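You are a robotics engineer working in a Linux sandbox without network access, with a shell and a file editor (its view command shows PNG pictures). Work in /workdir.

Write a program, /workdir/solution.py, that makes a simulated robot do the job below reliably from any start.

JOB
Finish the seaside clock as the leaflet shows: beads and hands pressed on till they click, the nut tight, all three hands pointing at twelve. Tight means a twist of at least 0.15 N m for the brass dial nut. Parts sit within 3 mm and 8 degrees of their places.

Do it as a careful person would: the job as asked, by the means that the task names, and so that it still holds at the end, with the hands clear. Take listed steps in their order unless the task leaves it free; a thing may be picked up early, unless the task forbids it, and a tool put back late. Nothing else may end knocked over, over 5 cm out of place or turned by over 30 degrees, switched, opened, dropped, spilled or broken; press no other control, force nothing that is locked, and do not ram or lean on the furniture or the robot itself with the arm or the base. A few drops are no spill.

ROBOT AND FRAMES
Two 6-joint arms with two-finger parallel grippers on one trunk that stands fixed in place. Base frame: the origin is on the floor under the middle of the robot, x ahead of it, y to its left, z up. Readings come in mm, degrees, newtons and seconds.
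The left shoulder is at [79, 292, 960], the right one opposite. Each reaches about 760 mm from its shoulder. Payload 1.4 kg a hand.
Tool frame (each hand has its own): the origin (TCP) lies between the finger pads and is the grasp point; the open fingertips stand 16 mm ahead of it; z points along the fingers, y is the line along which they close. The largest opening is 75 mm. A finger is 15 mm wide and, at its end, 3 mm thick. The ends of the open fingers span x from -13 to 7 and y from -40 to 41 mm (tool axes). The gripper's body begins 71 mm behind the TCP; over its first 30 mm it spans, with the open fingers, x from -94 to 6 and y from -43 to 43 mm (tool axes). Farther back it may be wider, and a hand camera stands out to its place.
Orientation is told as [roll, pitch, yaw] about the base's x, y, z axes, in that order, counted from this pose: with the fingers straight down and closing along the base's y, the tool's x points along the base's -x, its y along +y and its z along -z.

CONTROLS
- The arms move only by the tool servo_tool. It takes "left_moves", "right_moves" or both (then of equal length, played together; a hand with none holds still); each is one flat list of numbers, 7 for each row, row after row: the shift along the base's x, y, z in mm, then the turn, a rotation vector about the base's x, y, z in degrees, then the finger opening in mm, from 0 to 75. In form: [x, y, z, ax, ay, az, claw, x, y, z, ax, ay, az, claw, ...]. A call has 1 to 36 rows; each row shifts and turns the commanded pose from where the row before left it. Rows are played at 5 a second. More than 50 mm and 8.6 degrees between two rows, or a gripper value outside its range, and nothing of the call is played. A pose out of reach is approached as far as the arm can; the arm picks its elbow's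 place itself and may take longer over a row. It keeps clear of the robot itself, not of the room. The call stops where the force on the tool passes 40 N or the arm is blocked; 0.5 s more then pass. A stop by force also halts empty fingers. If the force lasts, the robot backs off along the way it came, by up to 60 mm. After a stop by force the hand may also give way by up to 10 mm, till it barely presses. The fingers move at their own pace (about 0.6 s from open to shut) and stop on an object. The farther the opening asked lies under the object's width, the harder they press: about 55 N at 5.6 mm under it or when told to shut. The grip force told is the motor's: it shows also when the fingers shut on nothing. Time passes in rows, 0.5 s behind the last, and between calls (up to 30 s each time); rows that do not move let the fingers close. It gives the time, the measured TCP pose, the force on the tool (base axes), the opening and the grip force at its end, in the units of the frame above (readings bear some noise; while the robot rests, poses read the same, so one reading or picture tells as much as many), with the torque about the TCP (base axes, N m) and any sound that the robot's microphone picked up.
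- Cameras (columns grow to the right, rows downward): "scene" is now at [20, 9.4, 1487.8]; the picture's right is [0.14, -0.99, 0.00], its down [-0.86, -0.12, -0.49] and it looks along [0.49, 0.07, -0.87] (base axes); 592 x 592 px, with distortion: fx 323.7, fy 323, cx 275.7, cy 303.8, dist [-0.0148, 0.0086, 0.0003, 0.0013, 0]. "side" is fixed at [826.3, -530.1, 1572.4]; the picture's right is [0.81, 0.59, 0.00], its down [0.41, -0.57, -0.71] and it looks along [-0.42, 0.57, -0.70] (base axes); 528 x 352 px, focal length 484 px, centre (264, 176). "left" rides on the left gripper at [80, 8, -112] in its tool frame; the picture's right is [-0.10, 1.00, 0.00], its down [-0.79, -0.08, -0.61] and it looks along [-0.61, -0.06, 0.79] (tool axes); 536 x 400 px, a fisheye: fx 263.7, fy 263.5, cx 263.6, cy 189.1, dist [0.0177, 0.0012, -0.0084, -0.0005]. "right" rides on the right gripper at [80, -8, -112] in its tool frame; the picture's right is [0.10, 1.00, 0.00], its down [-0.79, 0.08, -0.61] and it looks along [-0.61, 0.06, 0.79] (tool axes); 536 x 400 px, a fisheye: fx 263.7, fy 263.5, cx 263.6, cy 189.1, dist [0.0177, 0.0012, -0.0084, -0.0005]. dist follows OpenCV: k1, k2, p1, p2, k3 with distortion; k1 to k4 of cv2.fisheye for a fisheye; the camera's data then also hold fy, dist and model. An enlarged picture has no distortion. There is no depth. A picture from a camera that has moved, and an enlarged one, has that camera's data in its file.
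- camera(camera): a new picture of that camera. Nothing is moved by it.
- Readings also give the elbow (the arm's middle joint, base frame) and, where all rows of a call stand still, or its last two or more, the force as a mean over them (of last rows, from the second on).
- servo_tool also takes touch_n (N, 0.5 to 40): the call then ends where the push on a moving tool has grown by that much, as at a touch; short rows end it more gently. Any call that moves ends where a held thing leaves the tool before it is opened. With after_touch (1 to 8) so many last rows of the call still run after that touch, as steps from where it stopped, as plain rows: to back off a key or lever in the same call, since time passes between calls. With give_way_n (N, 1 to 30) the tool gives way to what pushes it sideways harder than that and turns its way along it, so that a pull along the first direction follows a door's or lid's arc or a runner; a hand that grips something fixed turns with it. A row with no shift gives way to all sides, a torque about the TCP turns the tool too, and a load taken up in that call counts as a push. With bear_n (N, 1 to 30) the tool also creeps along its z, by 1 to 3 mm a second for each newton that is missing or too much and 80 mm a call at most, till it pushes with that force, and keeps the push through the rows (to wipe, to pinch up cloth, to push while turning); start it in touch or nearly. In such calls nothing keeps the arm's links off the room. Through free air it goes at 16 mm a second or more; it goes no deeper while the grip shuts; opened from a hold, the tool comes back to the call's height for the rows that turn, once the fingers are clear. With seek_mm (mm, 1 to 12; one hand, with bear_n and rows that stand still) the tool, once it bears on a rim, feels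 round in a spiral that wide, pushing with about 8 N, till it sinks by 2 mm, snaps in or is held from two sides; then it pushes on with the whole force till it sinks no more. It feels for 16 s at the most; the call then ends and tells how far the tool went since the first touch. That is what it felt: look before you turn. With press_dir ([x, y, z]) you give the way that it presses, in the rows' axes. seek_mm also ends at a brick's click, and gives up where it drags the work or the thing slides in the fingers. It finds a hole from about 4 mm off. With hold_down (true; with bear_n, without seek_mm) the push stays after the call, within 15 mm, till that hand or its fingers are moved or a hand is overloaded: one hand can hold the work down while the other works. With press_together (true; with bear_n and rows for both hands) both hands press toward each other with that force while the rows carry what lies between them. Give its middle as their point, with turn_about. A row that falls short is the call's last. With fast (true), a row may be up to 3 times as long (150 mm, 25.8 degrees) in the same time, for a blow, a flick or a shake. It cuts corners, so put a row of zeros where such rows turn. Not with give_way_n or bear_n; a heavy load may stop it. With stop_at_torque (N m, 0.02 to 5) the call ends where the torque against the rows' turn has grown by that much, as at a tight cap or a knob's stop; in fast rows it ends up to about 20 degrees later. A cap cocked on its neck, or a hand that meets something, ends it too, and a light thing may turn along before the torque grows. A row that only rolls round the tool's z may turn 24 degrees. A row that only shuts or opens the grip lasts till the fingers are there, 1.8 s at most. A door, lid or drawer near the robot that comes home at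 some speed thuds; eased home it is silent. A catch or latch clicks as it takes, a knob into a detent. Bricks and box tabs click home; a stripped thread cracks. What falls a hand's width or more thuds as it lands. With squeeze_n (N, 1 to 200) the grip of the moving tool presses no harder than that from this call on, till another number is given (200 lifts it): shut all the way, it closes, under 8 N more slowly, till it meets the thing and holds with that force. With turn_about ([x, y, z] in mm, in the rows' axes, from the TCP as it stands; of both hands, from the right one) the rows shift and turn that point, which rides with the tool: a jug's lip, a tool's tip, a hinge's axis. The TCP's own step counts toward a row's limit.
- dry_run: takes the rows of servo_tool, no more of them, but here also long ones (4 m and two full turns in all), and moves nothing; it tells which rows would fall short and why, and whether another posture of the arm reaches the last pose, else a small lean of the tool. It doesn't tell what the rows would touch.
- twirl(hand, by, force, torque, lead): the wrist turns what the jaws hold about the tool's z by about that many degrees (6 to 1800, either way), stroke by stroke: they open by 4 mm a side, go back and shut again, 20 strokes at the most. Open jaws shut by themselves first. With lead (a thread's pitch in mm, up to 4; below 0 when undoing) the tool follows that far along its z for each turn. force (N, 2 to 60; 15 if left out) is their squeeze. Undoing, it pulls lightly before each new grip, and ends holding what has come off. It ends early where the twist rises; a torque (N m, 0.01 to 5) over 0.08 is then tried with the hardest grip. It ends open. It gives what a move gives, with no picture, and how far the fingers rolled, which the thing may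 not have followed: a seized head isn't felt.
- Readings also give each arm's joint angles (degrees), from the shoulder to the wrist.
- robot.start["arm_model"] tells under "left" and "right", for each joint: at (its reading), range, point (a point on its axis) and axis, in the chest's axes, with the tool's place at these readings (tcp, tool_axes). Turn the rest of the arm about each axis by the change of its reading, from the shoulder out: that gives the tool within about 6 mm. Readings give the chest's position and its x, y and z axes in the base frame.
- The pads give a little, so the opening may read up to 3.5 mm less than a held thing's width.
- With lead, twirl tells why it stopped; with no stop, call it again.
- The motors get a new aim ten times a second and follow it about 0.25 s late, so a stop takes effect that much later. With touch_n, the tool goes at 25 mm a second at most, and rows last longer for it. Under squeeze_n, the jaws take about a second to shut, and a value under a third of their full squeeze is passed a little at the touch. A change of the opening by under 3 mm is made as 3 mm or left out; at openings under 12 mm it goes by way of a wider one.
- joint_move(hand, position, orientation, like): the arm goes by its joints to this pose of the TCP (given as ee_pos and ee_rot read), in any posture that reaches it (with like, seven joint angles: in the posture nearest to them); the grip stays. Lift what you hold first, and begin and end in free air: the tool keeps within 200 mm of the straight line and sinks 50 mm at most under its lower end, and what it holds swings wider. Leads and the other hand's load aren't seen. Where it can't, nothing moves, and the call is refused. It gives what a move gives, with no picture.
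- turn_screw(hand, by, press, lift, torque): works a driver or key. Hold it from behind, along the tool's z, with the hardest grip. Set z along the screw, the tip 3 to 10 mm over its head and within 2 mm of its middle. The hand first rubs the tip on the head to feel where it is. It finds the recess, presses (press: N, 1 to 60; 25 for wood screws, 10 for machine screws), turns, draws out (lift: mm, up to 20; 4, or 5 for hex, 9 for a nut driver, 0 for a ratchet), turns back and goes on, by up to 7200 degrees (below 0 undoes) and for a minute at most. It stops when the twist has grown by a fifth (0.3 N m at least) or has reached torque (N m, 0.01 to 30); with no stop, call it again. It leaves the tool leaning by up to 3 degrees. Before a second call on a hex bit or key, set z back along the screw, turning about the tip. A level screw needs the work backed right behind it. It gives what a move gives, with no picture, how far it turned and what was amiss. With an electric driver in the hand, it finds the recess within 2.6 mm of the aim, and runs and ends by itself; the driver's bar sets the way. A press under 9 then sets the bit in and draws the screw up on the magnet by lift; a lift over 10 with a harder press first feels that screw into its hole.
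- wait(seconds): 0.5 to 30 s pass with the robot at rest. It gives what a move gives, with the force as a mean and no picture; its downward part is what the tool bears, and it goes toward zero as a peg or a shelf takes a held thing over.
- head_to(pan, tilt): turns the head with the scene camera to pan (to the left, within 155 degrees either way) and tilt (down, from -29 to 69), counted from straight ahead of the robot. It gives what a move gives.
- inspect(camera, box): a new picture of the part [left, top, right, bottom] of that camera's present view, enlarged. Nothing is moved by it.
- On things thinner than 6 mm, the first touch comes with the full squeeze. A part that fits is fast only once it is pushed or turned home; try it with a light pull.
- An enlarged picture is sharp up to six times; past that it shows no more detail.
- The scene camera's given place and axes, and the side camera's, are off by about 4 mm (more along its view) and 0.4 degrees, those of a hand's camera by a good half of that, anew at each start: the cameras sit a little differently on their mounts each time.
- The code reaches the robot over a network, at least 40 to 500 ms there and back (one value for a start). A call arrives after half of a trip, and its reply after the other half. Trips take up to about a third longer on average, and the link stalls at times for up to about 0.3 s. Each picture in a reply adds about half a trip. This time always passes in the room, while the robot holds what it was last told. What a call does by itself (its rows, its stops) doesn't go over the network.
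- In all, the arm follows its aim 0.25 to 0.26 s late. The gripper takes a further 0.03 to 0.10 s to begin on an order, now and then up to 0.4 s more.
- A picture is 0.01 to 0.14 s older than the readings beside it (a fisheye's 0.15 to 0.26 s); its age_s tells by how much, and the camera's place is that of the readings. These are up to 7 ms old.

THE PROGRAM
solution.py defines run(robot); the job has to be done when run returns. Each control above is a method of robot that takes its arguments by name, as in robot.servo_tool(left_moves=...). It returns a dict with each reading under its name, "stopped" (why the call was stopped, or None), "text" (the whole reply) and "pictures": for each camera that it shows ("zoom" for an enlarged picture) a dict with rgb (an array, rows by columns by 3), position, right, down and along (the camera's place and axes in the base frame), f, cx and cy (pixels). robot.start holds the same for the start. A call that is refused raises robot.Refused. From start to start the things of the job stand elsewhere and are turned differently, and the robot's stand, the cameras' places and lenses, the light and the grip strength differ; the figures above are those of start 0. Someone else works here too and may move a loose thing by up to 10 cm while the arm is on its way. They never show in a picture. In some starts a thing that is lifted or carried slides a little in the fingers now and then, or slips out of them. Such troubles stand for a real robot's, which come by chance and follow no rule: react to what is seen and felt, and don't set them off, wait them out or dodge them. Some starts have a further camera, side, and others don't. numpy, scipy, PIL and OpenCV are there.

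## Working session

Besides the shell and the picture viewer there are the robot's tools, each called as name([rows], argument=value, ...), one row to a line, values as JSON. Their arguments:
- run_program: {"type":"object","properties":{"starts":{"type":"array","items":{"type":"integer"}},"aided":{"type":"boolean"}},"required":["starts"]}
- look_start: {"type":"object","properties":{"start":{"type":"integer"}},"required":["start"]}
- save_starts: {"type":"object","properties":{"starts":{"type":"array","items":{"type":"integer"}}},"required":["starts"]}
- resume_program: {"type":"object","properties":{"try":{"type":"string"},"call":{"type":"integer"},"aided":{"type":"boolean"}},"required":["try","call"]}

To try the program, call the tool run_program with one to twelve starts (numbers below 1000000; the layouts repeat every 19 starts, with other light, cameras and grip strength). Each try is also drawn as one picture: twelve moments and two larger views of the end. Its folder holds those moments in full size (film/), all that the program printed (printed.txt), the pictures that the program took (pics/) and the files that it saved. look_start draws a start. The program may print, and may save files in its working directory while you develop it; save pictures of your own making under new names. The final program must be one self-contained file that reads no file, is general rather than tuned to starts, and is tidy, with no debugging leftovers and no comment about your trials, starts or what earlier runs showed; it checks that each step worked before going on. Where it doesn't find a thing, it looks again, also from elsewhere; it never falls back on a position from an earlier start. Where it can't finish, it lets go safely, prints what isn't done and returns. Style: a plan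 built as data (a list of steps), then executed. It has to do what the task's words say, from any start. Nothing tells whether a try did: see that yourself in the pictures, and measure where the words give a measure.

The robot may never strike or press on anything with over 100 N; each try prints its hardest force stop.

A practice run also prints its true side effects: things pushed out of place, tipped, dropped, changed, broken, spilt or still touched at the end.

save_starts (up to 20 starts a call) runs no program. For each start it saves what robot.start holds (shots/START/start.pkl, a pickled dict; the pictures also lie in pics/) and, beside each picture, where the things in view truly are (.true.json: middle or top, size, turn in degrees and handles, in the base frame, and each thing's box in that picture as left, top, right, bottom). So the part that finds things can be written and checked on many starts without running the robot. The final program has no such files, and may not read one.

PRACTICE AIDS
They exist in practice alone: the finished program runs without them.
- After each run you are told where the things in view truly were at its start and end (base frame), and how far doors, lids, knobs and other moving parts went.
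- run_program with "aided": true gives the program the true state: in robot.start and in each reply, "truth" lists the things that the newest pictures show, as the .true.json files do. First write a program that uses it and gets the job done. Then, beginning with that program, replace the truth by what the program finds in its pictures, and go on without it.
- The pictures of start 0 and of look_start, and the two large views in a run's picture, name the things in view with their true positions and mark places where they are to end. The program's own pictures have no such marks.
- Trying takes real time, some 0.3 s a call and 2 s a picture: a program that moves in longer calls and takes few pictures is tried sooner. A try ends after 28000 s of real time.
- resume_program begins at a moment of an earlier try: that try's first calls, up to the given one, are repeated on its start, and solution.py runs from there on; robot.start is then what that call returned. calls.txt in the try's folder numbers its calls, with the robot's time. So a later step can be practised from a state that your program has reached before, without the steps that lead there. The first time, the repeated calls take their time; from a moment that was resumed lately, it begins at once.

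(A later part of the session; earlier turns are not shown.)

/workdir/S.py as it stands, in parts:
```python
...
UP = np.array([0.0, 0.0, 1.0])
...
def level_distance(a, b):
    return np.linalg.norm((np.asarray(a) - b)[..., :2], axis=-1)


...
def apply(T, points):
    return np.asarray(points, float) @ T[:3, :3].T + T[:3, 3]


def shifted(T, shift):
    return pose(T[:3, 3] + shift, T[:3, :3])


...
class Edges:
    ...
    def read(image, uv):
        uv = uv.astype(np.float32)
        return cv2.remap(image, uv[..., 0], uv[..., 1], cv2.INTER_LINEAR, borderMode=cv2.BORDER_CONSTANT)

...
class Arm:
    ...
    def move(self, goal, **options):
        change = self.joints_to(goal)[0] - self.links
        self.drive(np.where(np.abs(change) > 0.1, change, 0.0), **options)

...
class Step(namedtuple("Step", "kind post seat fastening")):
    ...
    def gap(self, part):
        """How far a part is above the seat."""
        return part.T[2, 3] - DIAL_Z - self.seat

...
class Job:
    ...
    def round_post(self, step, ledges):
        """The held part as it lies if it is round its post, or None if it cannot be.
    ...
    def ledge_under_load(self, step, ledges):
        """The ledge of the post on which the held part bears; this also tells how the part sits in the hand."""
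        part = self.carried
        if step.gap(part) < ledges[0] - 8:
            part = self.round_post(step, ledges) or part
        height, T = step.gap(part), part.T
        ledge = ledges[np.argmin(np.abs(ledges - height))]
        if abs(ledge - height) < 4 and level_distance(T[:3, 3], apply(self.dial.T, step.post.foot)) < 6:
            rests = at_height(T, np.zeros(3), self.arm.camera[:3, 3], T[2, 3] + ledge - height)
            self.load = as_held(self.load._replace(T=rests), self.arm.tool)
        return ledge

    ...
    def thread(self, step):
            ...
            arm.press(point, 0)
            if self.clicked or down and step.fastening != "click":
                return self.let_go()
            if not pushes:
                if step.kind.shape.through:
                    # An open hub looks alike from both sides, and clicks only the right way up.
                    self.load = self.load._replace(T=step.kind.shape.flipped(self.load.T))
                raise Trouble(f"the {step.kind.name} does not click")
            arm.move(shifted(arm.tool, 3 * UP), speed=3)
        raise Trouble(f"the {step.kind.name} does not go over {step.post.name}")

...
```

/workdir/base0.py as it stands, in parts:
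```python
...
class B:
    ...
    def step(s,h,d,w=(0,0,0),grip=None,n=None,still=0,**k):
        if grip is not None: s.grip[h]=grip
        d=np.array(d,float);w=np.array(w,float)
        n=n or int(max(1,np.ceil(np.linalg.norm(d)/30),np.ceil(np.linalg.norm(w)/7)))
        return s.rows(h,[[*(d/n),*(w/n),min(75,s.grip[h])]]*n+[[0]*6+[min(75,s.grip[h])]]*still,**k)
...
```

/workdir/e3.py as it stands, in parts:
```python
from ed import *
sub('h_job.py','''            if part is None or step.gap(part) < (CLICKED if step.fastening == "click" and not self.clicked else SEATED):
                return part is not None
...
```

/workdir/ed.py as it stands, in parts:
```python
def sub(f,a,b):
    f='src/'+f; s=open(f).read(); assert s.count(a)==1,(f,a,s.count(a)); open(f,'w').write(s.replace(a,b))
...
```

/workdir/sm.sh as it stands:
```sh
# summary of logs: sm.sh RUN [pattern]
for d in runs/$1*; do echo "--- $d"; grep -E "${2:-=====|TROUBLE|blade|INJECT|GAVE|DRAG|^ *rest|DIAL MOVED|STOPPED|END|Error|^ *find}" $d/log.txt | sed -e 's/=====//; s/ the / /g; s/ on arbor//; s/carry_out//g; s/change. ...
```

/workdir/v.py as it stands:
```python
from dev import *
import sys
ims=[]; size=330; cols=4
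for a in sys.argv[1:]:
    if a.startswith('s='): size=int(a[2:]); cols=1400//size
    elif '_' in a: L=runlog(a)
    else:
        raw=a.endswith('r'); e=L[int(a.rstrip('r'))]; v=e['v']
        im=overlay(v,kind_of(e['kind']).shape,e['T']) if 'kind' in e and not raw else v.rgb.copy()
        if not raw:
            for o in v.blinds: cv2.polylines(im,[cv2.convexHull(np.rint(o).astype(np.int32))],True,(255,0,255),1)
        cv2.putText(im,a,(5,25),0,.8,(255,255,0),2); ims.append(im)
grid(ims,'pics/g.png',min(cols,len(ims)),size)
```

run_program(starts=[201,197,191,204,205,206,199,194])

```text
start 201: the program ran to its end; ended at 179 s after 148 calls; force stops 0; side effects: none; picture: runs/040_start201/film.png
truly, at the start (base frame, mm): white dial collar middle [396.0, 206.0, 761.0], turned -100.0 degrees; red flower bead middle [355.0, -353.0, 757.0], turned 61.0 degrees; pink flower bead middle [289.0, -201.0, 757.0], turned 162.0 degrees; white flower bead middle [474.0, -250.0, 757.0], turned 6.0 degrees; yellow flower bead middle [316.0, -435.0, 746.0], turned -153.0 degrees; white flower bead middle [340.0, -272.0, 757.0], turned -155.0 degrees; pink flower bead middle [453.0, -342.0, 757.0], turned -121.0 degrees; yellow flower bead middle [430.0, -219.0, 757.0], turned 14.0 degrees; pink flower bead middle [387.0, -301.0, 757.0], turned 15.0 degrees; white flower bead middle [264.0, -294.0, 757.0], turned 159.0 degrees; yellow flower bead middle [303.0, -254.0, 757.0], turned -100.0 degrees; white flower bead middle [407.0, -452.0, 746.0], turned 29.0 degrees; pink flower bead middle [377.0, -212.0, 757.0], turned -100.0 degrees; brass dial nut middle [326.0, 178.0, 755.0], turned -99.0 degrees; hour hand middle [513.0, 210.0,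 762.0], turned -100.0 degrees; minute hand middle [511.0, 145.0, 762.0], turned -100.0 degrees
truly, at the end (base frame, mm): white dial collar middle [452.0, -79.0, 776.0], turned -128.0 degrees; red flower bead middle [355.0, -353.0, 757.0], turned 61.0 degrees; pink flower bead middle [289.0, -201.0, 757.0], turned 162.0 degrees; white flower bead middle [474.0, -250.0, 757.0], turned 6.0 degrees; yellow flower bead middle [316.0, -435.0, 746.0], turned -153.0 degrees; white flower bead middle [340.0, -272.0, 757.0], turned -155.0 degrees; pink flower bead middle [453.0, -342.0, 757.0], turned -121.0 degrees; yellow flower bead middle [430.0, -219.0, 757.0], turned 14.0 degrees; pink flower bead middle [387.0, -301.0, 757.0], turned 15.0 degrees; white flower bead middle [264.0, -294.0, 757.0], turned 159.0 degrees; yellow flower bead middle [303.0, -254.0, 757.0], turned -100.0 degrees; white flower bead middle [407.0, -452.0, 746.0], turned 29.0 degrees; pink flower bead middle [377.0, -212.0, 757.0], turned -100.0 degrees; brass dial nut middle [451.0, -78.0, 788.0], turned -112.0 degrees; hour hand middle [513.0, 210.0, 762.0], turned -100.0 degrees; minute hand middle [511.0, 145.0, 762.0], turned -100.0 degrees
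The clock is finished.

start 197: the program ran to its end; ended at 245 s after 201 calls; force stops 0; side effects: none; picture: runs/040_start197/film.png
truly, at the start (base frame, mm): white dial collar middle [414.0, 177.0, 761.0], turned -99.0 degrees; red flower bead middle [362.0, -474.0, 746.0], turned 136.0 degrees; pink flower bead middle [315.0, -232.0, 757.0], turned -24.0 degrees; white flower bead middle [524.0, -307.0, 757.0], turned -118.0 degrees; yellow flower bead middle [267.0, -415.0, 757.0], turned -164.0 degrees; white flower bead middle [420.0, -308.0, 757.0], turned 139.0 degrees; pink flower bead middle [495.0, -391.0, 757.0], turned 125.0 degrees; yellow flower bead middle [491.0, -277.0, 757.0], turned -7.0 degrees; pink flower bead middle [388.0, -349.0, 757.0], turned -99.0 degrees; white flower bead middle [319.0, -400.0, 757.0], turned 2.0 degrees; yellow flower bead middle [281.0, -300.0, 757.0], turned -99.0 degrees; white flower bead middle [427.0, -438.0, 757.0], turned 23.0 degrees; pink flower bead middle [395.0, -268.0, 757.0], turned 77.0 degrees; brass dial nut middle [396.0, 130.0, 755.0], turned -125.0 degrees; hour hand middle [530.0, 184.0, 762.0], turned -99.0 degrees; minute hand middle [530.0, 118.0, 762.0], turned -99.0 degrees
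truly, at the end (base frame, mm): white dial collar middle [478.0, -105.0, 776.0], turned -110.0 degrees; red flower bead middle [362.0, -474.0, 746.0], turned 136.0 degrees; pink flower bead middle [316.0, -232.0, 757.0], turned -24.0 degrees; white flower bead middle [525.0, -307.0, 757.0], turned -118.0 degrees; yellow flower bead middle [267.0, -415.0, 757.0], turned -164.0 degrees; white flower bead middle [420.0, -308.0, 757.0], turned 139.0 degrees; pink flower bead middle [495.0, -391.0, 757.0], turned 125.0 degrees; yellow flower bead middle [492.0, -277.0, 757.0], turned -7.0 degrees; pink flower bead middle [389.0, -348.0, 757.0], turned -99.0 degrees; white flower bead middle [319.0, -399.0, 757.0], turned 2.0 degrees; yellow flower bead middle [281.0, -299.0, 757.0], turned -99.0 degrees; white flower bead middle [428.0, -438.0, 757.0], turned 23.0 degrees; pink flower bead middle [395.0, -267.0, 757.0], turned 77.0 degrees; brass dial nut middle [478.0, -105.0, 788.0], turned -146.0 degrees; hour hand middle [531.0, 184.0, 762.0], turned -99.0 degrees; minute hand middle [531.0, 118.0, 762.0], turned -99.0 degrees
The clock is finished.

start 191: the program ran to its end; ended at 289 s after 208 calls; force stops 0; side effects: none; picture: runs/040_start191/film.png
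truly, at the start (base frame, mm): white dial collar middle [318.0, 248.0, 761.0], turned -85.0 degrees; red flower bead middle [423.0, -322.0, 757.0], turned -85.0 degrees; pink flower bead middle [282.0, -88.0, 757.0], turned 0.0 degrees; white flower bead middle [479.0, -209.0, 757.0], turned -85.0 degrees; yellow flower bead middle [359.0, -327.0, 757.0], turned -85.0 degrees; white flower bead middle [414.0, -214.0, 757.0], turned -85.0 degrees; pink flower bead middle [468.0, -267.0, 757.0], turned -71.0 degrees; yellow flower bead middle [506.0, -152.0, 757.0], turned -89.0 degrees; pink flower bead middle [432.0, -282.0, 757.0], turned -21.0 degrees; white flower bead middle [354.0, -274.0, 757.0], turned -85.0 degrees; yellow flower bead middle [311.0, -247.0, 757.0], turned -116.0 degrees; white flower bead middle [480.0, -331.0, 757.0], turned -20.0 degrees; pink flower bead middle [391.0, -152.0, 757.0], turned 52.0 degrees; brass dial nut middle [318.0, 199.0, 755.0], turned 89.0 degrees; hour hand middle [430.0, 283.0, 762.0], turned -85.0 degrees; minute hand middle [446.0, 219.0, 762.0], turned -85.0 degrees
truly, at the end (base frame, mm): white dial collar middle [447.0, -11.0, 776.0], turned -107.0 degrees; red flower bead middle [423.0, -322.0, 757.0], turned -85.0 degrees; pink flower bead middle [282.0, -88.0, 757.0], turned 0.0 degrees; white flower bead middle [479.0, -209.0, 757.0], turned -85.0 degrees; yellow flower bead middle [359.0, -327.0, 757.0], turned -85.0 degrees; white flower bead middle [414.0, -214.0, 757.0], turned -85.0 degrees; pink flower bead middle [468.0, -267.0, 757.0], turned -71.0 degrees; yellow flower bead middle [506.0, -152.0, 757.0], turned -89.0 degrees; pink flower bead middle [432.0, -282.0, 757.0], turned -21.0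 degrees; white flower bead middle [354.0, -274.0, 757.0], turned -85.0 degrees; yellow flower bead middle [311.0, -247.0, 757.0], turned -116.0 degrees; white flower bead middle [480.0, -331.0, 757.0], turned -20.0 degrees; pink flower bead middle [391.0, -152.0, 757.0], turned 52.0 degrees; brass dial nut middle [447.0, -12.0, 788.0], turned 72.0 degrees; hour hand middle [430.0, 283.0, 762.0], turned -85.0 degrees; minute hand middle [446.0, 219.0, 762.0], turned -85.0 degrees
The clock is finished.

start 204: the program ran to its end; ended at 213 s after 193 calls; force stops 0; side effects: none; picture: runs/040_start204/film.png
truly, at the start (base frame, mm): white dial collar middle [384.0, 335.0, 761.0], turned -96.0 degrees; red flower bead middle [390.0, -294.0, 746.0], turned 0.0 degrees; pink flower bead middle [329.0, -37.0, 757.0], turned -142.0 degrees; white flower bead middle [432.0, -140.0, 757.0], turned -23.0 degrees; yellow flower bead middle [277.0, -265.0, 757.0], turned 152.0 degrees; white flower bead middle [379.0, -157.0, 757.0], turned -33.0 degrees; pink flower bead middle [504.0, -215.0, 757.0], turned -154.0 degrees; yellow flower bead middle [528.0, -83.0, 757.0], turned -103.0 degrees; pink flower bead middle [398.0, -210.0, 757.0], turned -2.0 degrees; white flower bead middle [305.0, -207.0, 757.0], turned -179.0 degrees; yellow flower bead middle [296.0, -124.0, 757.0], turned -84.0 degrees; white flower bead middle [494.0, -333.0, 746.0], turned 69.0 degrees; pink flower bead middle [411.0, -75.0, 757.0], turned -62.0 degrees; brass dial nut middle [403.0, 267.0, 755.0], turned 49.0 degrees; hour hand middle [500.0, 347.0, 762.0], turned -96.0 degrees; minute hand middle [504.0, 282.0, 762.0], turned -96.0 degrees
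truly, at the end (base frame, mm): white dial collar middle [459.0, 56.0, 776.0], turned -134.0 degrees; red flower bead middle [390.0, -294.0, 746.0], turned 0.0 degrees; pink flower bead middle [329.0, -37.0, 757.0], turned -142.0 degrees; white flower bead middle [432.0, -140.0, 757.0], turned -23.0 degrees; yellow flower bead middle [277.0, -265.0, 757.0], turned 152.0 degrees; white flower bead middle [379.0, -157.0, 757.0], turned -33.0 degrees; pink flower bead middle [504.0, -215.0, 757.0], turned -154.0 degrees; yellow flower bead middle [528.0, -83.0, 757.0], turned -103.0 degrees; pink flower bead middle [398.0, -210.0, 757.0], turned -2.0 degrees; white flower bead middle [305.0, -207.0, 757.0], turned -179.0 degrees; yellow flower bead middle [296.0, -124.0, 757.0], turned -84.0 degrees; white flower bead middle [494.0, -333.0, 746.0], turned 69.0 degrees; pink flower bead middle [411.0, -75.0, 757.0], turned -62.0 degrees; brass dial nut middle [460.0, 55.0, 788.0], turned 38.0 degrees; hour hand middle [500.0, 347.0, 762.0], turned -96.0 degrees; minute hand middle [504.0, 282.0, 762.0], turned -96.0 degrees
The clock is finished.

start 205: the program ran to its end; ended at 300 s after 191 calls; force stops 0; side effects: none; picture: runs/040_start205/film.png
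truly, at the start (base frame, mm): white dial collar middle [300.0, 247.0, 761.0], turned -94.0 degrees; red flower bead middle [287.0, -314.0, 757.0], turned -121.0 degrees; pink flower bead middle [230.0, -186.0, 757.0], turned 98.0 degrees; white flower bead middle [460.0, -230.0, 757.0], turned 86.0 degrees; yellow flower bead middle [231.0, -314.0, 757.0], turned -129.0 degrees; white flower bead middle [322.0, -225.0, 757.0], turned -94.0 degrees; pink flower bead middle [362.0, -286.0, 757.0], turned 1.0 degrees; yellow flower bead middle [391.0, -176.0, 757.0], turned -94.0 degrees; pink flower bead middle [318.0, -279.0, 757.0], turned -94.0 degrees; white flower bead middle [271.0, -254.0, 757.0], turned -90.0 degrees; yellow flower bead middle [237.0, -225.0, 757.0], turned 54.0 degrees; white flower bead middle [328.0, -378.0, 746.0], turned -59.0 degrees; pink flower bead middle [326.0, -171.0, 757.0], turned -94.0 degrees; brass dial nut middle [229.0, 210.0, 755.0], turned -40.0 degrees; hour hand middle [416.0, 264.0, 762.0], turned -94.0 degrees; minute hand middle [421.0, 198.0, 762.0], turned -94.0 degrees
truly, at the end (base frame, mm): white dial collar middle [385.0, -29.0, 776.0], turned -112.0 degrees; red flower bead middle [287.0, -314.0, 757.0], turned -121.0 degrees; pink flower bead middle [231.0, -186.0, 757.0], turned 98.0 degrees; white flower bead middle [460.0, -230.0, 757.0], turned 86.0 degrees; yellow flower bead middle [231.0, -314.0, 757.0], turned -129.0 degrees; white flower bead middle [322.0, -225.0, 757.0], turned -94.0 degrees; pink flower bead middle [362.0, -286.0, 757.0], turned 1.0 degrees; yellow flower bead middle [391.0, -176.0, 757.0], turned -94.0 degrees; pink flower bead middle [318.0, -279.0, 757.0], turned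 -94.0 degrees; white flower bead middle [271.0, -254.0, 757.0], turned -90.0 degrees; yellow flower bead middle [237.0, -225.0, 757.0], turned 54.0 degrees; white flower bead middle [328.0, -378.0, 746.0], turned -59.0 degrees; pink flower bead middle [326.0, -171.0, 757.0], turned -94.0 degrees; brass dial nut middle [386.0, -30.0, 788.0], turned -117.0 degrees; hour hand middle [416.0, 264.0, 762.0], turned -94.0 degrees; minute hand middle [421.0, 198.0, 762.0], turned -94.0 degrees
The clock is finished.

start 206: the program ran to its end; ended at 148 s after 138 calls; force stops 0; side effects: none; picture: runs/040_start206/film.png
truly, at the start (base frame, mm): white dial collar middle [261.0, 319.0, 761.0], turned -87.0 degrees; red flower bead middle [369.0, -302.0, 746.0], turned 61.0 degrees; pink flower bead middle [229.0, -26.0, 757.0], turned -41.0 degrees; white flower bead middle [386.0, -165.0, 757.0], turned 108.0 degrees; yellow flower bead middle [236.0, -282.0, 757.0], turned -151.0 degrees; white flower bead middle [338.0, -146.0, 757.0], turned -87.0 degrees; pink flower bead middle [436.0, -197.0, 757.0], turned 148.0 degrees; yellow flower bead middle [362.0, -74.0, 757.0], turned 171.0 degrees; pink flower bead middle [321.0, -200.0, 757.0], turned 155.0 degrees; white flower bead middle [268.0, -213.0, 757.0], turned 138.0 degrees; yellow flower bead middle [236.0, -129.0, 757.0], turned -30.0 degrees; white flower bead middle [389.0, -242.0, 757.0], turned -24.0 degrees; pink flower bead middle [307.0, -93.0, 757.0], turned -147.0 degrees; brass dial nut middle [217.0, 278.0, 755.0], turned 102.0 degrees; hour hand middle [374.0, 350.0, 762.0], turned -87.0 degrees; minute hand middle [388.0, 285.0, 762.0], turned -87.0 degrees
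truly, at the end (base frame, mm): white dial collar middle [379.0, 55.0, 776.0], turned -173.0 degrees; red flower bead middle [369.0, -302.0, 746.0], turned 61.0 degrees; pink flower bead middle [229.0, -26.0, 757.0], turned -41.0 degrees; white flower bead middle [386.0, -165.0, 757.0], turned 108.0 degrees; yellow flower bead middle [236.0, -282.0, 757.0], turned -151.0 degrees; white flower bead middle [338.0, -146.0, 757.0], turned -87.0 degrees; pink flower bead middle [436.0, -197.0, 757.0], turned 148.0 degrees; yellow flower bead middle [362.0, -74.0, 757.0], turned 171.0 degrees; pink flower bead middle [321.0, -200.0, 757.0], turned 155.0 degrees; white flower bead middle [268.0, -213.0, 757.0], turned 138.0 degrees; yellow flower bead middle [236.0, -129.0, 757.0], turned -30.0 degrees; white flower bead middle [389.0, -242.0, 757.0], turned -24.0 degrees; pink flower bead middle [307.0, -93.0, 757.0], turned -147.0 degrees; brass dial nut middle [379.0, 55.0, 788.0], turned 32.0 degrees; hour hand middle [374.0, 350.0, 762.0], turned -87.0 degrees; minute hand middle [388.0, 285.0, 762.0], turned -87.0 degrees
The clock is finished.

start 199: the program ran to its end; ended at 266 s after 205 calls; force stops 0; side effects: none; picture: runs/040_start199/film.png
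truly, at the start (base frame, mm): white dial collar middle [311.0, 289.0, 761.0], turned -78.0 degrees; red flower bead middle [529.0, -338.0, 746.0], turned 176.0 degrees; pink flower bead middle [359.0, -146.0, 757.0], turned -55.0 degrees; white flower bead middle [569.0, -137.0, 757.0], turned 96.0 degrees; yellow flower bead middle [380.0, -309.0, 757.0], turned 116.0 degrees; white flower bead middle [463.0, -158.0, 757.0], turned -78.0 degrees; pink flower bead middle [538.0, -211.0, 757.0], turned 139.0 degrees; yellow flower bead middle [530.0, -62.0, 757.0], turned 87.0 degrees; pink flower bead middle [474.0, -210.0, 757.0], turned -78.0 degrees; white flower bead middle [398.0, -239.0, 757.0], turned 69.0 degrees; yellow flower bead middle [332.0, -201.0, 746.0], turned 131.0 degrees; white flower bead middle [568.0, -311.0, 746.0], turned -159.0 degrees; pink flower bead middle [471.0, -110.0, 757.0], turned 58.0 degrees; brass dial nut middle [367.0, 163.0, 755.0], turned 133.0 degrees; hour hand middle [417.0, 338.0, 762.0], turned -78.0 degrees; minute hand middle [441.0, 276.0, 762.0], turned -78.0 degrees
truly, at the end (base frame, mm): white dial collar middle [469.0, 48.0, 776.0], turned -98.0 degrees; red flower bead middle [529.0, -338.0, 746.0], turned 176.0 degrees; pink flower bead middle [359.0, -146.0, 757.0], turned -55.0 degrees; white flower bead middle [569.0, -137.0, 757.0], turned 96.0 degrees; yellow flower bead middle [380.0, -309.0, 757.0], turned 116.0 degrees; white flower bead middle [463.0, -158.0, 757.0], turned -78.0 degrees; pink flower bead middle [538.0, -211.0, 757.0], turned 139.0 degrees; yellow flower bead middle [530.0, -62.0, 757.0], turned 87.0 degrees; pink flower bead middle [474.0, -210.0, 757.0], turned -78.0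 degrees; white flower bead middle [398.0, -239.0, 757.0], turned 69.0 degrees; yellow flower bead middle [332.0, -201.0, 746.0], turned 131.0 degrees; white flower bead middle [568.0, -311.0, 746.0], turned -159.0 degrees; pink flower bead middle [471.0, -110.0, 757.0], turned 58.0 degrees; brass dial nut middle [470.0, 47.0, 788.0], turned 126.0 degrees; hour hand middle [417.0, 338.0, 762.0], turned -78.0 degrees; minute hand middle [441.0, 276.0, 762.0], turned -78.0 degrees
The clock is finished.

start 194: the program ran to its end; ended at 455 s after 322 calls; force stops 0; side effects: none; picture: runs/040_start194/film.png
truly, at the start (base frame, mm): white dial collar middle [430.0, 323.0, 761.0], turned -102.0 degrees; red flower bead middle [327.0, -263.0, 757.0], turned -14.0 degrees; pink flower bead middle [296.0, -82.0, 757.0], turned -106.0 degrees; white flower bead middle [463.0, -179.0, 757.0], turned 74.0 degrees; yellow flower bead middle [251.0, -244.0, 757.0], turned -78.0 degrees; white flower bead middle [386.0, -147.0, 757.0], turned -102.0 degrees; pink flower bead middle [496.0, -226.0, 757.0], turned -56.0 degrees; yellow flower bead middle [523.0, -134.0, 757.0], turned 89.0 degrees; pink flower bead middle [382.0, -197.0, 757.0], turned 113.0 degrees; white flower bead middle [322.0, -202.0, 757.0], turned -167.0 degrees; yellow flower bead middle [326.0, -155.0, 757.0], turned 19.0 degrees; white flower bead middle [409.0, -309.0, 746.0], turned -31.0 degrees; pink flower bead middle [433.0, -77.0, 757.0], turned 170.0 degrees; brass dial nut middle [390.0, 274.0, 755.0], turned -84.0 degrees; hour hand middle [546.0, 323.0, 762.0], turned -102.0 degrees; minute hand middle [543.0, 258.0, 762.0], turned -102.0 degrees
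truly, at the end (base frame, mm): white dial collar middle [477.0, 37.0, 776.0], turned -145.0 degrees; red flower bead middle [328.0, -263.0, 757.0], turned -14.0 degrees; pink flower bead middle [296.0, -82.0, 757.0], turned -106.0 degrees; white flower bead middle [463.0, -179.0, 757.0], turned 74.0 degrees; yellow flower bead middle [251.0, -244.0, 757.0], turned -78.0 degrees; white flower bead middle [386.0, -147.0, 757.0], turned -102.0 degrees; pink flower bead middle [496.0, -226.0, 757.0], turned -56.0 degrees; yellow flower bead middle [523.0, -134.0, 757.0], turned 89.0 degrees; pink flower bead middle [383.0, -197.0, 757.0], turned 113.0 degrees; white flower bead middle [322.0, -202.0, 757.0], turned -167.0 degrees; yellow flower bead middle [326.0, -155.0, 757.0], turned 19.0 degrees; white flower bead middle [409.0, -309.0, 746.0], turned -31.0 degrees; pink flower bead middle [433.0, -77.0, 757.0], turned 170.0 degrees; brass dial nut middle [477.0, 37.0, 788.0], turned -100.0 degrees; hour hand middle [547.0, 323.0, 762.0], turned -102.0 degrees; minute hand middle [543.0, 258.0, 762.0], turned -102.0 degrees
The clock is finished.
```

```bash
cd /workdir && for s in 201 197 191 204 205 206 199 194; do echo "== $s"; grep -E "INJECT|^ load|DIAL MOVED|TROUBLE|=====|HELD" runs/040_start$s/log.txt | sed -e 's/.*DIAL MOVED/MOVED/' -e 's/ load True//' -e 's/ on the arbor.*//' -e 's/=====/\n/' -e 's/.*HELD UP/HELD/' -e 's/|.*//' | tr -s ' ' | tr '\n' ' ' | sed 's/ the \(collar\|nut\)  /\n&/g'; echo; done
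```

```text
== 201
 
 the collar  INJECT 6.2  
 the nut  INJECT 4.5 
== 197
 
 the collar  INJECT -6.2  
 the nut  INJECT -4.5 HELD HELD 
== 191
 
 the collar  INJECT -6.2 TROUBLE carry_out the collar has shifted in the fingers   
 the collar  
 the nut  INJECT 4.5 
== 204
 
 the collar  INJECT 6.2  
 the nut  INJECT 4.5 HELD 
== 205
 
 the collar  INJECT 6.2  
 the nut  INJECT 4.5 
== 206
 
 the collar  INJECT 6.2  
 the nut  INJECT 4.5 
== 199
 
 the collar  INJECT 6.2  
 the nut  INJECT 4.5 
== 194
 
 the collar  INJECT 6.2  
 the nut  INJECT 4.5 HELD HELD HELD HELD HELD HELD HELD HELD HELD TROUBLE carry_out the nut has shifted in the fingers    the nut 
```

```bash
cd /workdir && for s in 201 197 191 204 205 206 199 194; do echo -n "== $s"; grep -E "INJECT|^ +load|DIAL MOVED|TROUBLE|=====|HELD" runs/040_start$s/log.txt | sed -e 's/.*DIAL MOVED/MOVED/' -e 's/ load True//' -e 's/ on the arbor.*//' -e 's/=====/\n/' -e 's/.*HELD UP/HELD/' -e 's/|.*//' | tr -s ' ' | tr '\n' ' ' | tr -s ' ' | sed 's/ the \(collar\|nut\) \[/\n&/g'; echo; grep errors runs/040_start$s/log.txt | tail -1 | sed 's/.*dial/dial/'; done
```

```text
== 201
 the collar [-0.3 -0.6 44.6] INJECT 6.2 [ 4.1 -3.5 1.1]
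 the nut [-0.7 -1.5 33.4] INJECT 4.5 [ 3.4 -1.4 6.5] [-0. 0. -0.1] 
dial [443.2 -83.8 773.4]
== 197
 the collar [ 0.6 0.1 42.8] INJECT -6.2 [-3.9 2.9 15.6] [-0.3 0.8 0.3]
 the nut [ 2.4 -3.2 37.3] INJECT -4.5 [-0.1 -0.3 19.1] HELD [-1.4 -1. 19.6] HELD load False [-3.8 -2.9 5. ] 
dial [ 467.8 -105.5  773.4]
== 191
 the collar [-1.8 0.5 44.5] INJECT -6.2 TROUBLE carry_out the collar has shifted in the fingers load False [-66.2 473.9 -18.6]
 the collar [-1.9 -0.5 45. ] [ 0.3 0.8 -0.2]
 the nut [-0.7 -1.4 34.8] INJECT 4.5 [ 0.2 1.2 16.6] [ 0.9 -0.9 6.8] [-0.9 0.9 1. ] 
dial [448.7  -9.4 773.4]
== 204
 the collar [-1. 1. 45.] INJECT 6.2 [ 3.5 -2.2 4.2] [ 3. -2. -3.]
 the nut [-1.3 -0.6 31.3] INJECT 4.5 [ 1.5 -0.2 12.7] HELD [ 3. -1.8 10.8] [ 0.6 -0.4 -0.9] 
dial [462.1  50.8 773.4]
== 205
 the collar [-0.3 -0.2 43.9] INJECT 6.2 [ 2.7 -2.4 1.9]
 the nut [ 0.8 1.6 32.3] INJECT 4.5 [-0.7 0.9 11.2] [ 0.1 1. 11.4] [ 0.4 -1. 4.7] [-1.7 -1.8 -4.1] 
dial [389.6 -30.9 773.4]
== 206
 the collar [-2.8 1.5 44.6] INJECT 6.2 [ 2.4 -2.1 -0.2]
 the nut [ 0.3 -1.4 31.9] INJECT 4.5 [-0.2 -1.6 -1.6] 
dial [377.5  41.5 773.4]
== 199
 the collar [-0.6 0.9 43. ] INJECT 6.2 [-0.1 0.9 26.3] [ 1.6 -1.5 -3.6]
 the nut [-0.9 2. 32.8] INJECT 4.5 [-0.1 0.1 16. ] [ 1.8 -1.5 3.3] [ 0.9 -0.6 7. ] [ 1.9 -1.7 10.1] [-0.1 0.1 -0. ] 
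dial [475.6  44.2 773.4]
== 194
 the collar [-0.9 -0.9 43.6] INJECT 6.2 [ 3.3 -1.4 -0.3]
 the nut [ 0.1 0.9 32.8] INJECT 4.5 [-0.3 -0.5 17. ] [ 0.9 -0.3 13.3] [ 1.6 -0.4 14.3] [ 1.3 -0.3 13. ] HELD [-20.1 5.2 -10.6] HELD HELD [-7. 3.3 3.7] HELD HELD [-10.6 3.8 -10.7] HELD HELD [-8.1 2.8 4.1] HELD HELD [-8.1 2.9 4. ] TROUBLE carry_out the nut has shifted in the fingers [-143.3 247.4 -22.2]
 the nut [-2.3 -1.2 30.7] [ 0.6 -0.4 -0.8] 
dial [473.5  40.2 773.4]
```

```bash
cd /workdir && awk '/===== the nut/{p=1} p' runs/040_start194/log.txt | sed -n 8,62p | cut -c1-130; P=$(awk '/===== the nut/{p=1} p' runs/040_start194/log.txt | awk '/THREAD/{p=1} p' | grep -o "refit [0-9]*" | head -8 | cut -d' ' -f2); python3 v.py s=300 040_start194 $P
```

```text
settle True 2 [ 0.4 -0.2 -0.2] sag -0.1
refit 44 0.54 [ 0.8 -0.  -0.   0.1  0.1 -0. ] tool [ 3.5  0.2 18.6] w 36.0
correct 0.0
refit 45 0.46 [-0.5 -0.2 -0.   0.   0.1  0. ] tool [ 3.1 -0.1 18.5] w 22.3
THREAD call 110
 sight 46 True [-0.7 -0.4 -0.7 -0.   0.1 -0.1] 
   refit 47 0.44 [-0.  -0.  -0.   0.7  0.4 -0. ] tool [ 3.1 -0.1 18.5] w 22.3
  load True [ 0.1  0.9 32.8] 
 INJECT 4.5
 settle True 1 [-0.2  0.5 -0.1] sag -0.0
 sight 48 True [ 0.3  0.1  0.3  0.  -0.1 -0.1] 
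 settle True 1 [-0.2  0.1  0.2] sag -0.0
 press 3.0 [-0.6 -0.5 26.2] [0.66, 0.02, 3.82]
 sight 49 True [ 0.3  0.   1.  -0.  -0.1 -0. ] 
   refit 50 0.46 [-0.  -0.1  0.3 -1.3 -1.4 -0. ] tool [ 0.7 -0.4 22. ] w 22.3
  load True [-0.3 -0.5 17. ] 
 press 0 [-0.2 -0.4 28.1] [-1.8, 1.42, -0.74]
 settle False 4 [-0.2  0.  -1.3] sag 0.2
 sight 51 True [-0.2  0.2 -1.3  0.1  0.2 -0. ] 
 settle True 3 [-0.2  0.1 -0.4] sag -0.1
 press 3.0 [ 0.3 -0.7 22.7] [4.6, -2.6, 4.97]
 sight 52 True [ 0.7  0.4  1.1 -0.1 -0.1  0.1] 
   refit 53 0.49 [-0.  -0.   0.1 -0.4 -0.4 -0. ] tool [ 0.6 -0.5 22.2] w 22.3
  load True [ 0.9 -0.3 13.3] 
 press 0 [ 1.2 -0.4 25.7] [-4.82, 3.11, -1.1]
 settle False 4 [ 1.  -0.3  1.6] sag 0.3
 sight 54 True [-0.2  0.3 -0.7  0.1  0.   0. ] 
 settle True 1 [0.5 0.  1. ] sag -0.2
 press 3.0 [ 1.4 -0.2 23.4] [2.13, -1.46, 5.37]
 sight 55 True [ 0.2 -0.1  1.  -0.  -0.1  0.1] 
   refit 56 0.33 [-0.  -0.1  0.4 -1.1 -1.4 -0. ] tool [-1.7 -0.8 25.4] w 22.3
  load True [ 1.6 -0.4 14.3] 
 press 0 [ 2.  -0.4 25.5] [3.23, -2.34, 0.96]
 settle True 3 [-0.4  0.8 -1.1] sag 0.0
 sight 57 True [-0.2  0.1 -1.3  0.1  0.1 -0. ] 
 settle True 3 [-0.   0.1  0.8] sag -0.0
 press 3.0 [ 1.1 -0.1 23.1] [0.94, -0.5, 5.18]
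 sight 58 True [ 0.1 -0.2  0.7 -0.1 -0.1 -0. ] 
   refit 59 0.44 [ 0.   0.1 -0.2  0.3  0.7 -0. ] tool [ 0.3 -0.5 22.5] w 22.3
  load True [ 1.3 -0.3 13. ] 
 press 0 [ 1.7 -0.5 25.6] [-3.86, 2.85, -0.55]
 settle False 4 [ 2.9 -2.1  0.3] sag 1.5
 sight 60 True [-0.2 -0.1 -0.8  0.   0.1 -0. ] 
  press 0 [-13.2   4.7  19.9] [-0.84, 0.92, -0.27]
 settle False 10 [-11.9   7.3  -3.6] HELD UP
 press 3.0 [-20.2   5.6  -1.3] [-5.36, 3.72, 1.55]
 sight 61 True [-0.  -0.4  0.6  0.  -0.   0.1] 
   refit 62 0.37 [ 0.  -0.1  0.5 -2.1 -3.1  0. ] tool [-1.7 -0.8 25.1] w 22.0
  load True [-20.1   5.2 -10.6] 
 press 0 [-25.5   6.7  -1.7] [2.22, -0.91, -0.54]
  press 0 [-6.7  3.4 15.3] [2.64, -1.88, -0.32]
 settle False 5 [-7.2  4.6 -1.2] HELD UP
 sight 63 True [-0.3  0.6 -0.8  0.   0.1 -0. ] 
  press 0 [-6.7  3.8 15.3] [0.02, 0.11, -0.57]
 settle False 4 [-7.   5.  -1.2] HELD UP
```

View /workdir/pics/g.png

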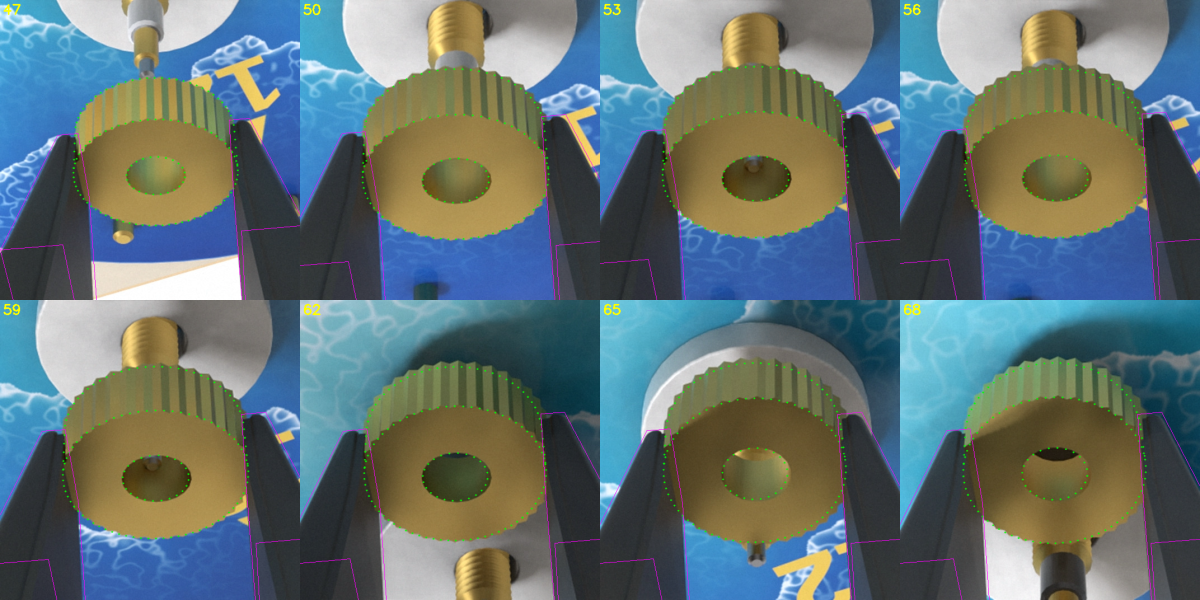

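```bash
cd /workdir && cat > e1.py <<'E'
from ed import *
sub('h_job.py','''        """The ledge of the post on which the held part bears; this also tells how the part sits in the hand."""
        part = self.carried
        if step.gap(part) < ledges[0] - 8:
            part = self.round_post(step, ledges) or part
        height, T = step.gap(part), part.T
        ledge = ledges[np.argmin(np.abs(ledges - height))]
        if abs(ledge - height) < 4 and level_distance(T[:3, 3], apply(self.dial.T, step.post.foot)) < 6:
''','''        """The ledge on which the held part bears, or the post's top if it is beside the post.

        The ledge also tells how the part sits in the hand.
        """
        part = self.carried
        if step.gap(part) < ledges[0] - 8:
            part = self.round_post(step, ledges) or part
        height, T = step.gap(part), part.T
        if level_distance(T[:3, 3], apply(self.dial.T, step.post.foot)) > 6:
            return ledges[0]
        ledge = ledges[np.argmin(np.abs(ledges - height))]
        if abs(ledge - height) < 4:
''')
sub('h_job.py','''            arm.move(shifted(arm.tool, 3 * UP), speed=3)
''','''            arm.move(shifted(arm.tool, max(ledge + 2 - step.gap(self.carried), 3) * UP), speed=3)
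''')
E
PYTHONPATH=. python3 e1.py && sh build.sh && python3 lint.py; diff <(cat src_039/[a-h]_*.py) S.py; cp -r src src_041; cp S.py solution.py; python3 -c "import ast;ast.parse(open('solution.py').read());print('ok')"; grep -n "open(\|pickle\|print(" solution.py; awk 'length>120' solution.py | wc -l; sed -n 1,30p solution.py
```

```text
once run
1881a1882,1893
>     def round_post(self, step, ledges):
>         """The held part as it lies if it is round its post, or None if it cannot be.
> 
>         How far it is from the camera is known least well; the deeper under the post's top, the less that matters.
>         """
>         part, height = self.carried, step.gap(self.carried)
>         centred = shifted(self.dial.T @ step.pose, UP * height)
>         likely = nearest_along_sight(part.T, self.arm.camera[:3, 3], centred, IN_HAND)
>         fits = (np.linalg.norm(likely - part.T) < max((ledges[0] - height) / 2, 5)
>                 and level_distance(likely[:3, 3], centred[:3, 3]) < step.kind.shape.bore + 0.4)
>         return part._replace(T=likely) if fits else None
> 
1883,1887c1895,1897
<         """Whether the held part has gone over its post. How far it is from the camera is known least well."""
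<         T, seat = self.carried.T, self.dial.T @ step.pose
<         likely = nearest_along_sight(T, self.arm.camera[:3, 3], shifted(seat, UP * step.gap(self.carried)), IN_HAND)
<         return (likely[2, 3] - seat[2, 3] < max(0.5 * ledges[-1], 2.6) and np.linalg.norm(likely - T) < 5
<                 and level_distance(likely[:3, 3], seat[:3, 3]) < step.kind.shape.bore + 0.4)
---
>         """Whether the held part has gone past the last ledge of its post."""
>         part = self.round_post(step, ledges)
>         return part is not None and step.gap(part) < max(0.5 * ledges[-1], 2.6)
1890,1891c1900,1909
<         """The ledge of the post on which the held part bears; this also tells how the part sits in the hand."""
<         height, T = step.gap(self.carried), self.carried.T
---
>         """The ledge on which the held part bears, or the post's top if it is beside the post.
> 
>         The ledge also tells how the part sits in the hand.
>         """
>         part = self.carried
>         if step.gap(part) < ledges[0] - 8:
>             part = self.round_post(step, ledges) or part
>         height, T = step.gap(part), part.T
>         if level_distance(T[:3, 3], apply(self.dial.T, step.post.foot)) > 6:
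>             return ledges[0]
1893c1911
<         if abs(ledge - height) < 4 and level_distance(T[:3, 3], apply(self.dial.T, step.post.foot)) < 6:
---
>         if abs(ledge - height) < 4:
1919a1938
>         place = self.dial.centre.copy()
1922a1942,1943
>             if level_distance(self.dial.centre, place) > 5:
>                 raise Trouble(f"the {step.kind.name} drags the dial along")
1945c1966
<             arm.move(shifted(arm.tool, 3 * UP), speed=3)
---
>             arm.move(shifted(arm.tool, max(ledge + 2 - step.gap(self.carried), 3) * UP), speed=3)
ok
2117:        print(f"Stopped: {trouble}.")
2121:    print(f"Not done: {'; '.join(map(str, undone))}." if undone else "The clock is finished.")
0
"""Finishes the seaside clock: beads, collar, nut and hands, in the order of the leaflet."""
import itertools
from collections import namedtuple
from contextlib import suppress
from functools import cached_property, lru_cache

import cv2
import numpy as np
from scipy import ndimage
from scipy.optimize import least_squares
from scipy.spatial.transform import Rotation

UP = np.array([0.0, 0.0, 1.0])
TOOL_DOWN = np.diag([-1.0, 1.0, -1.0])
HANDS = ("left", "right")


class Trouble(Exception):
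    """A step went otherwise than planned."""


class Stopped(Trouble):
    """The robot ended a move early."""


# ---------------------------------------------------------------- geometry

def turn(vector):
    """Rotation matrix of a rotation vector in degrees."""
    return Rotation.from_rotvec(np.radians(vector)).as_matrix()
```

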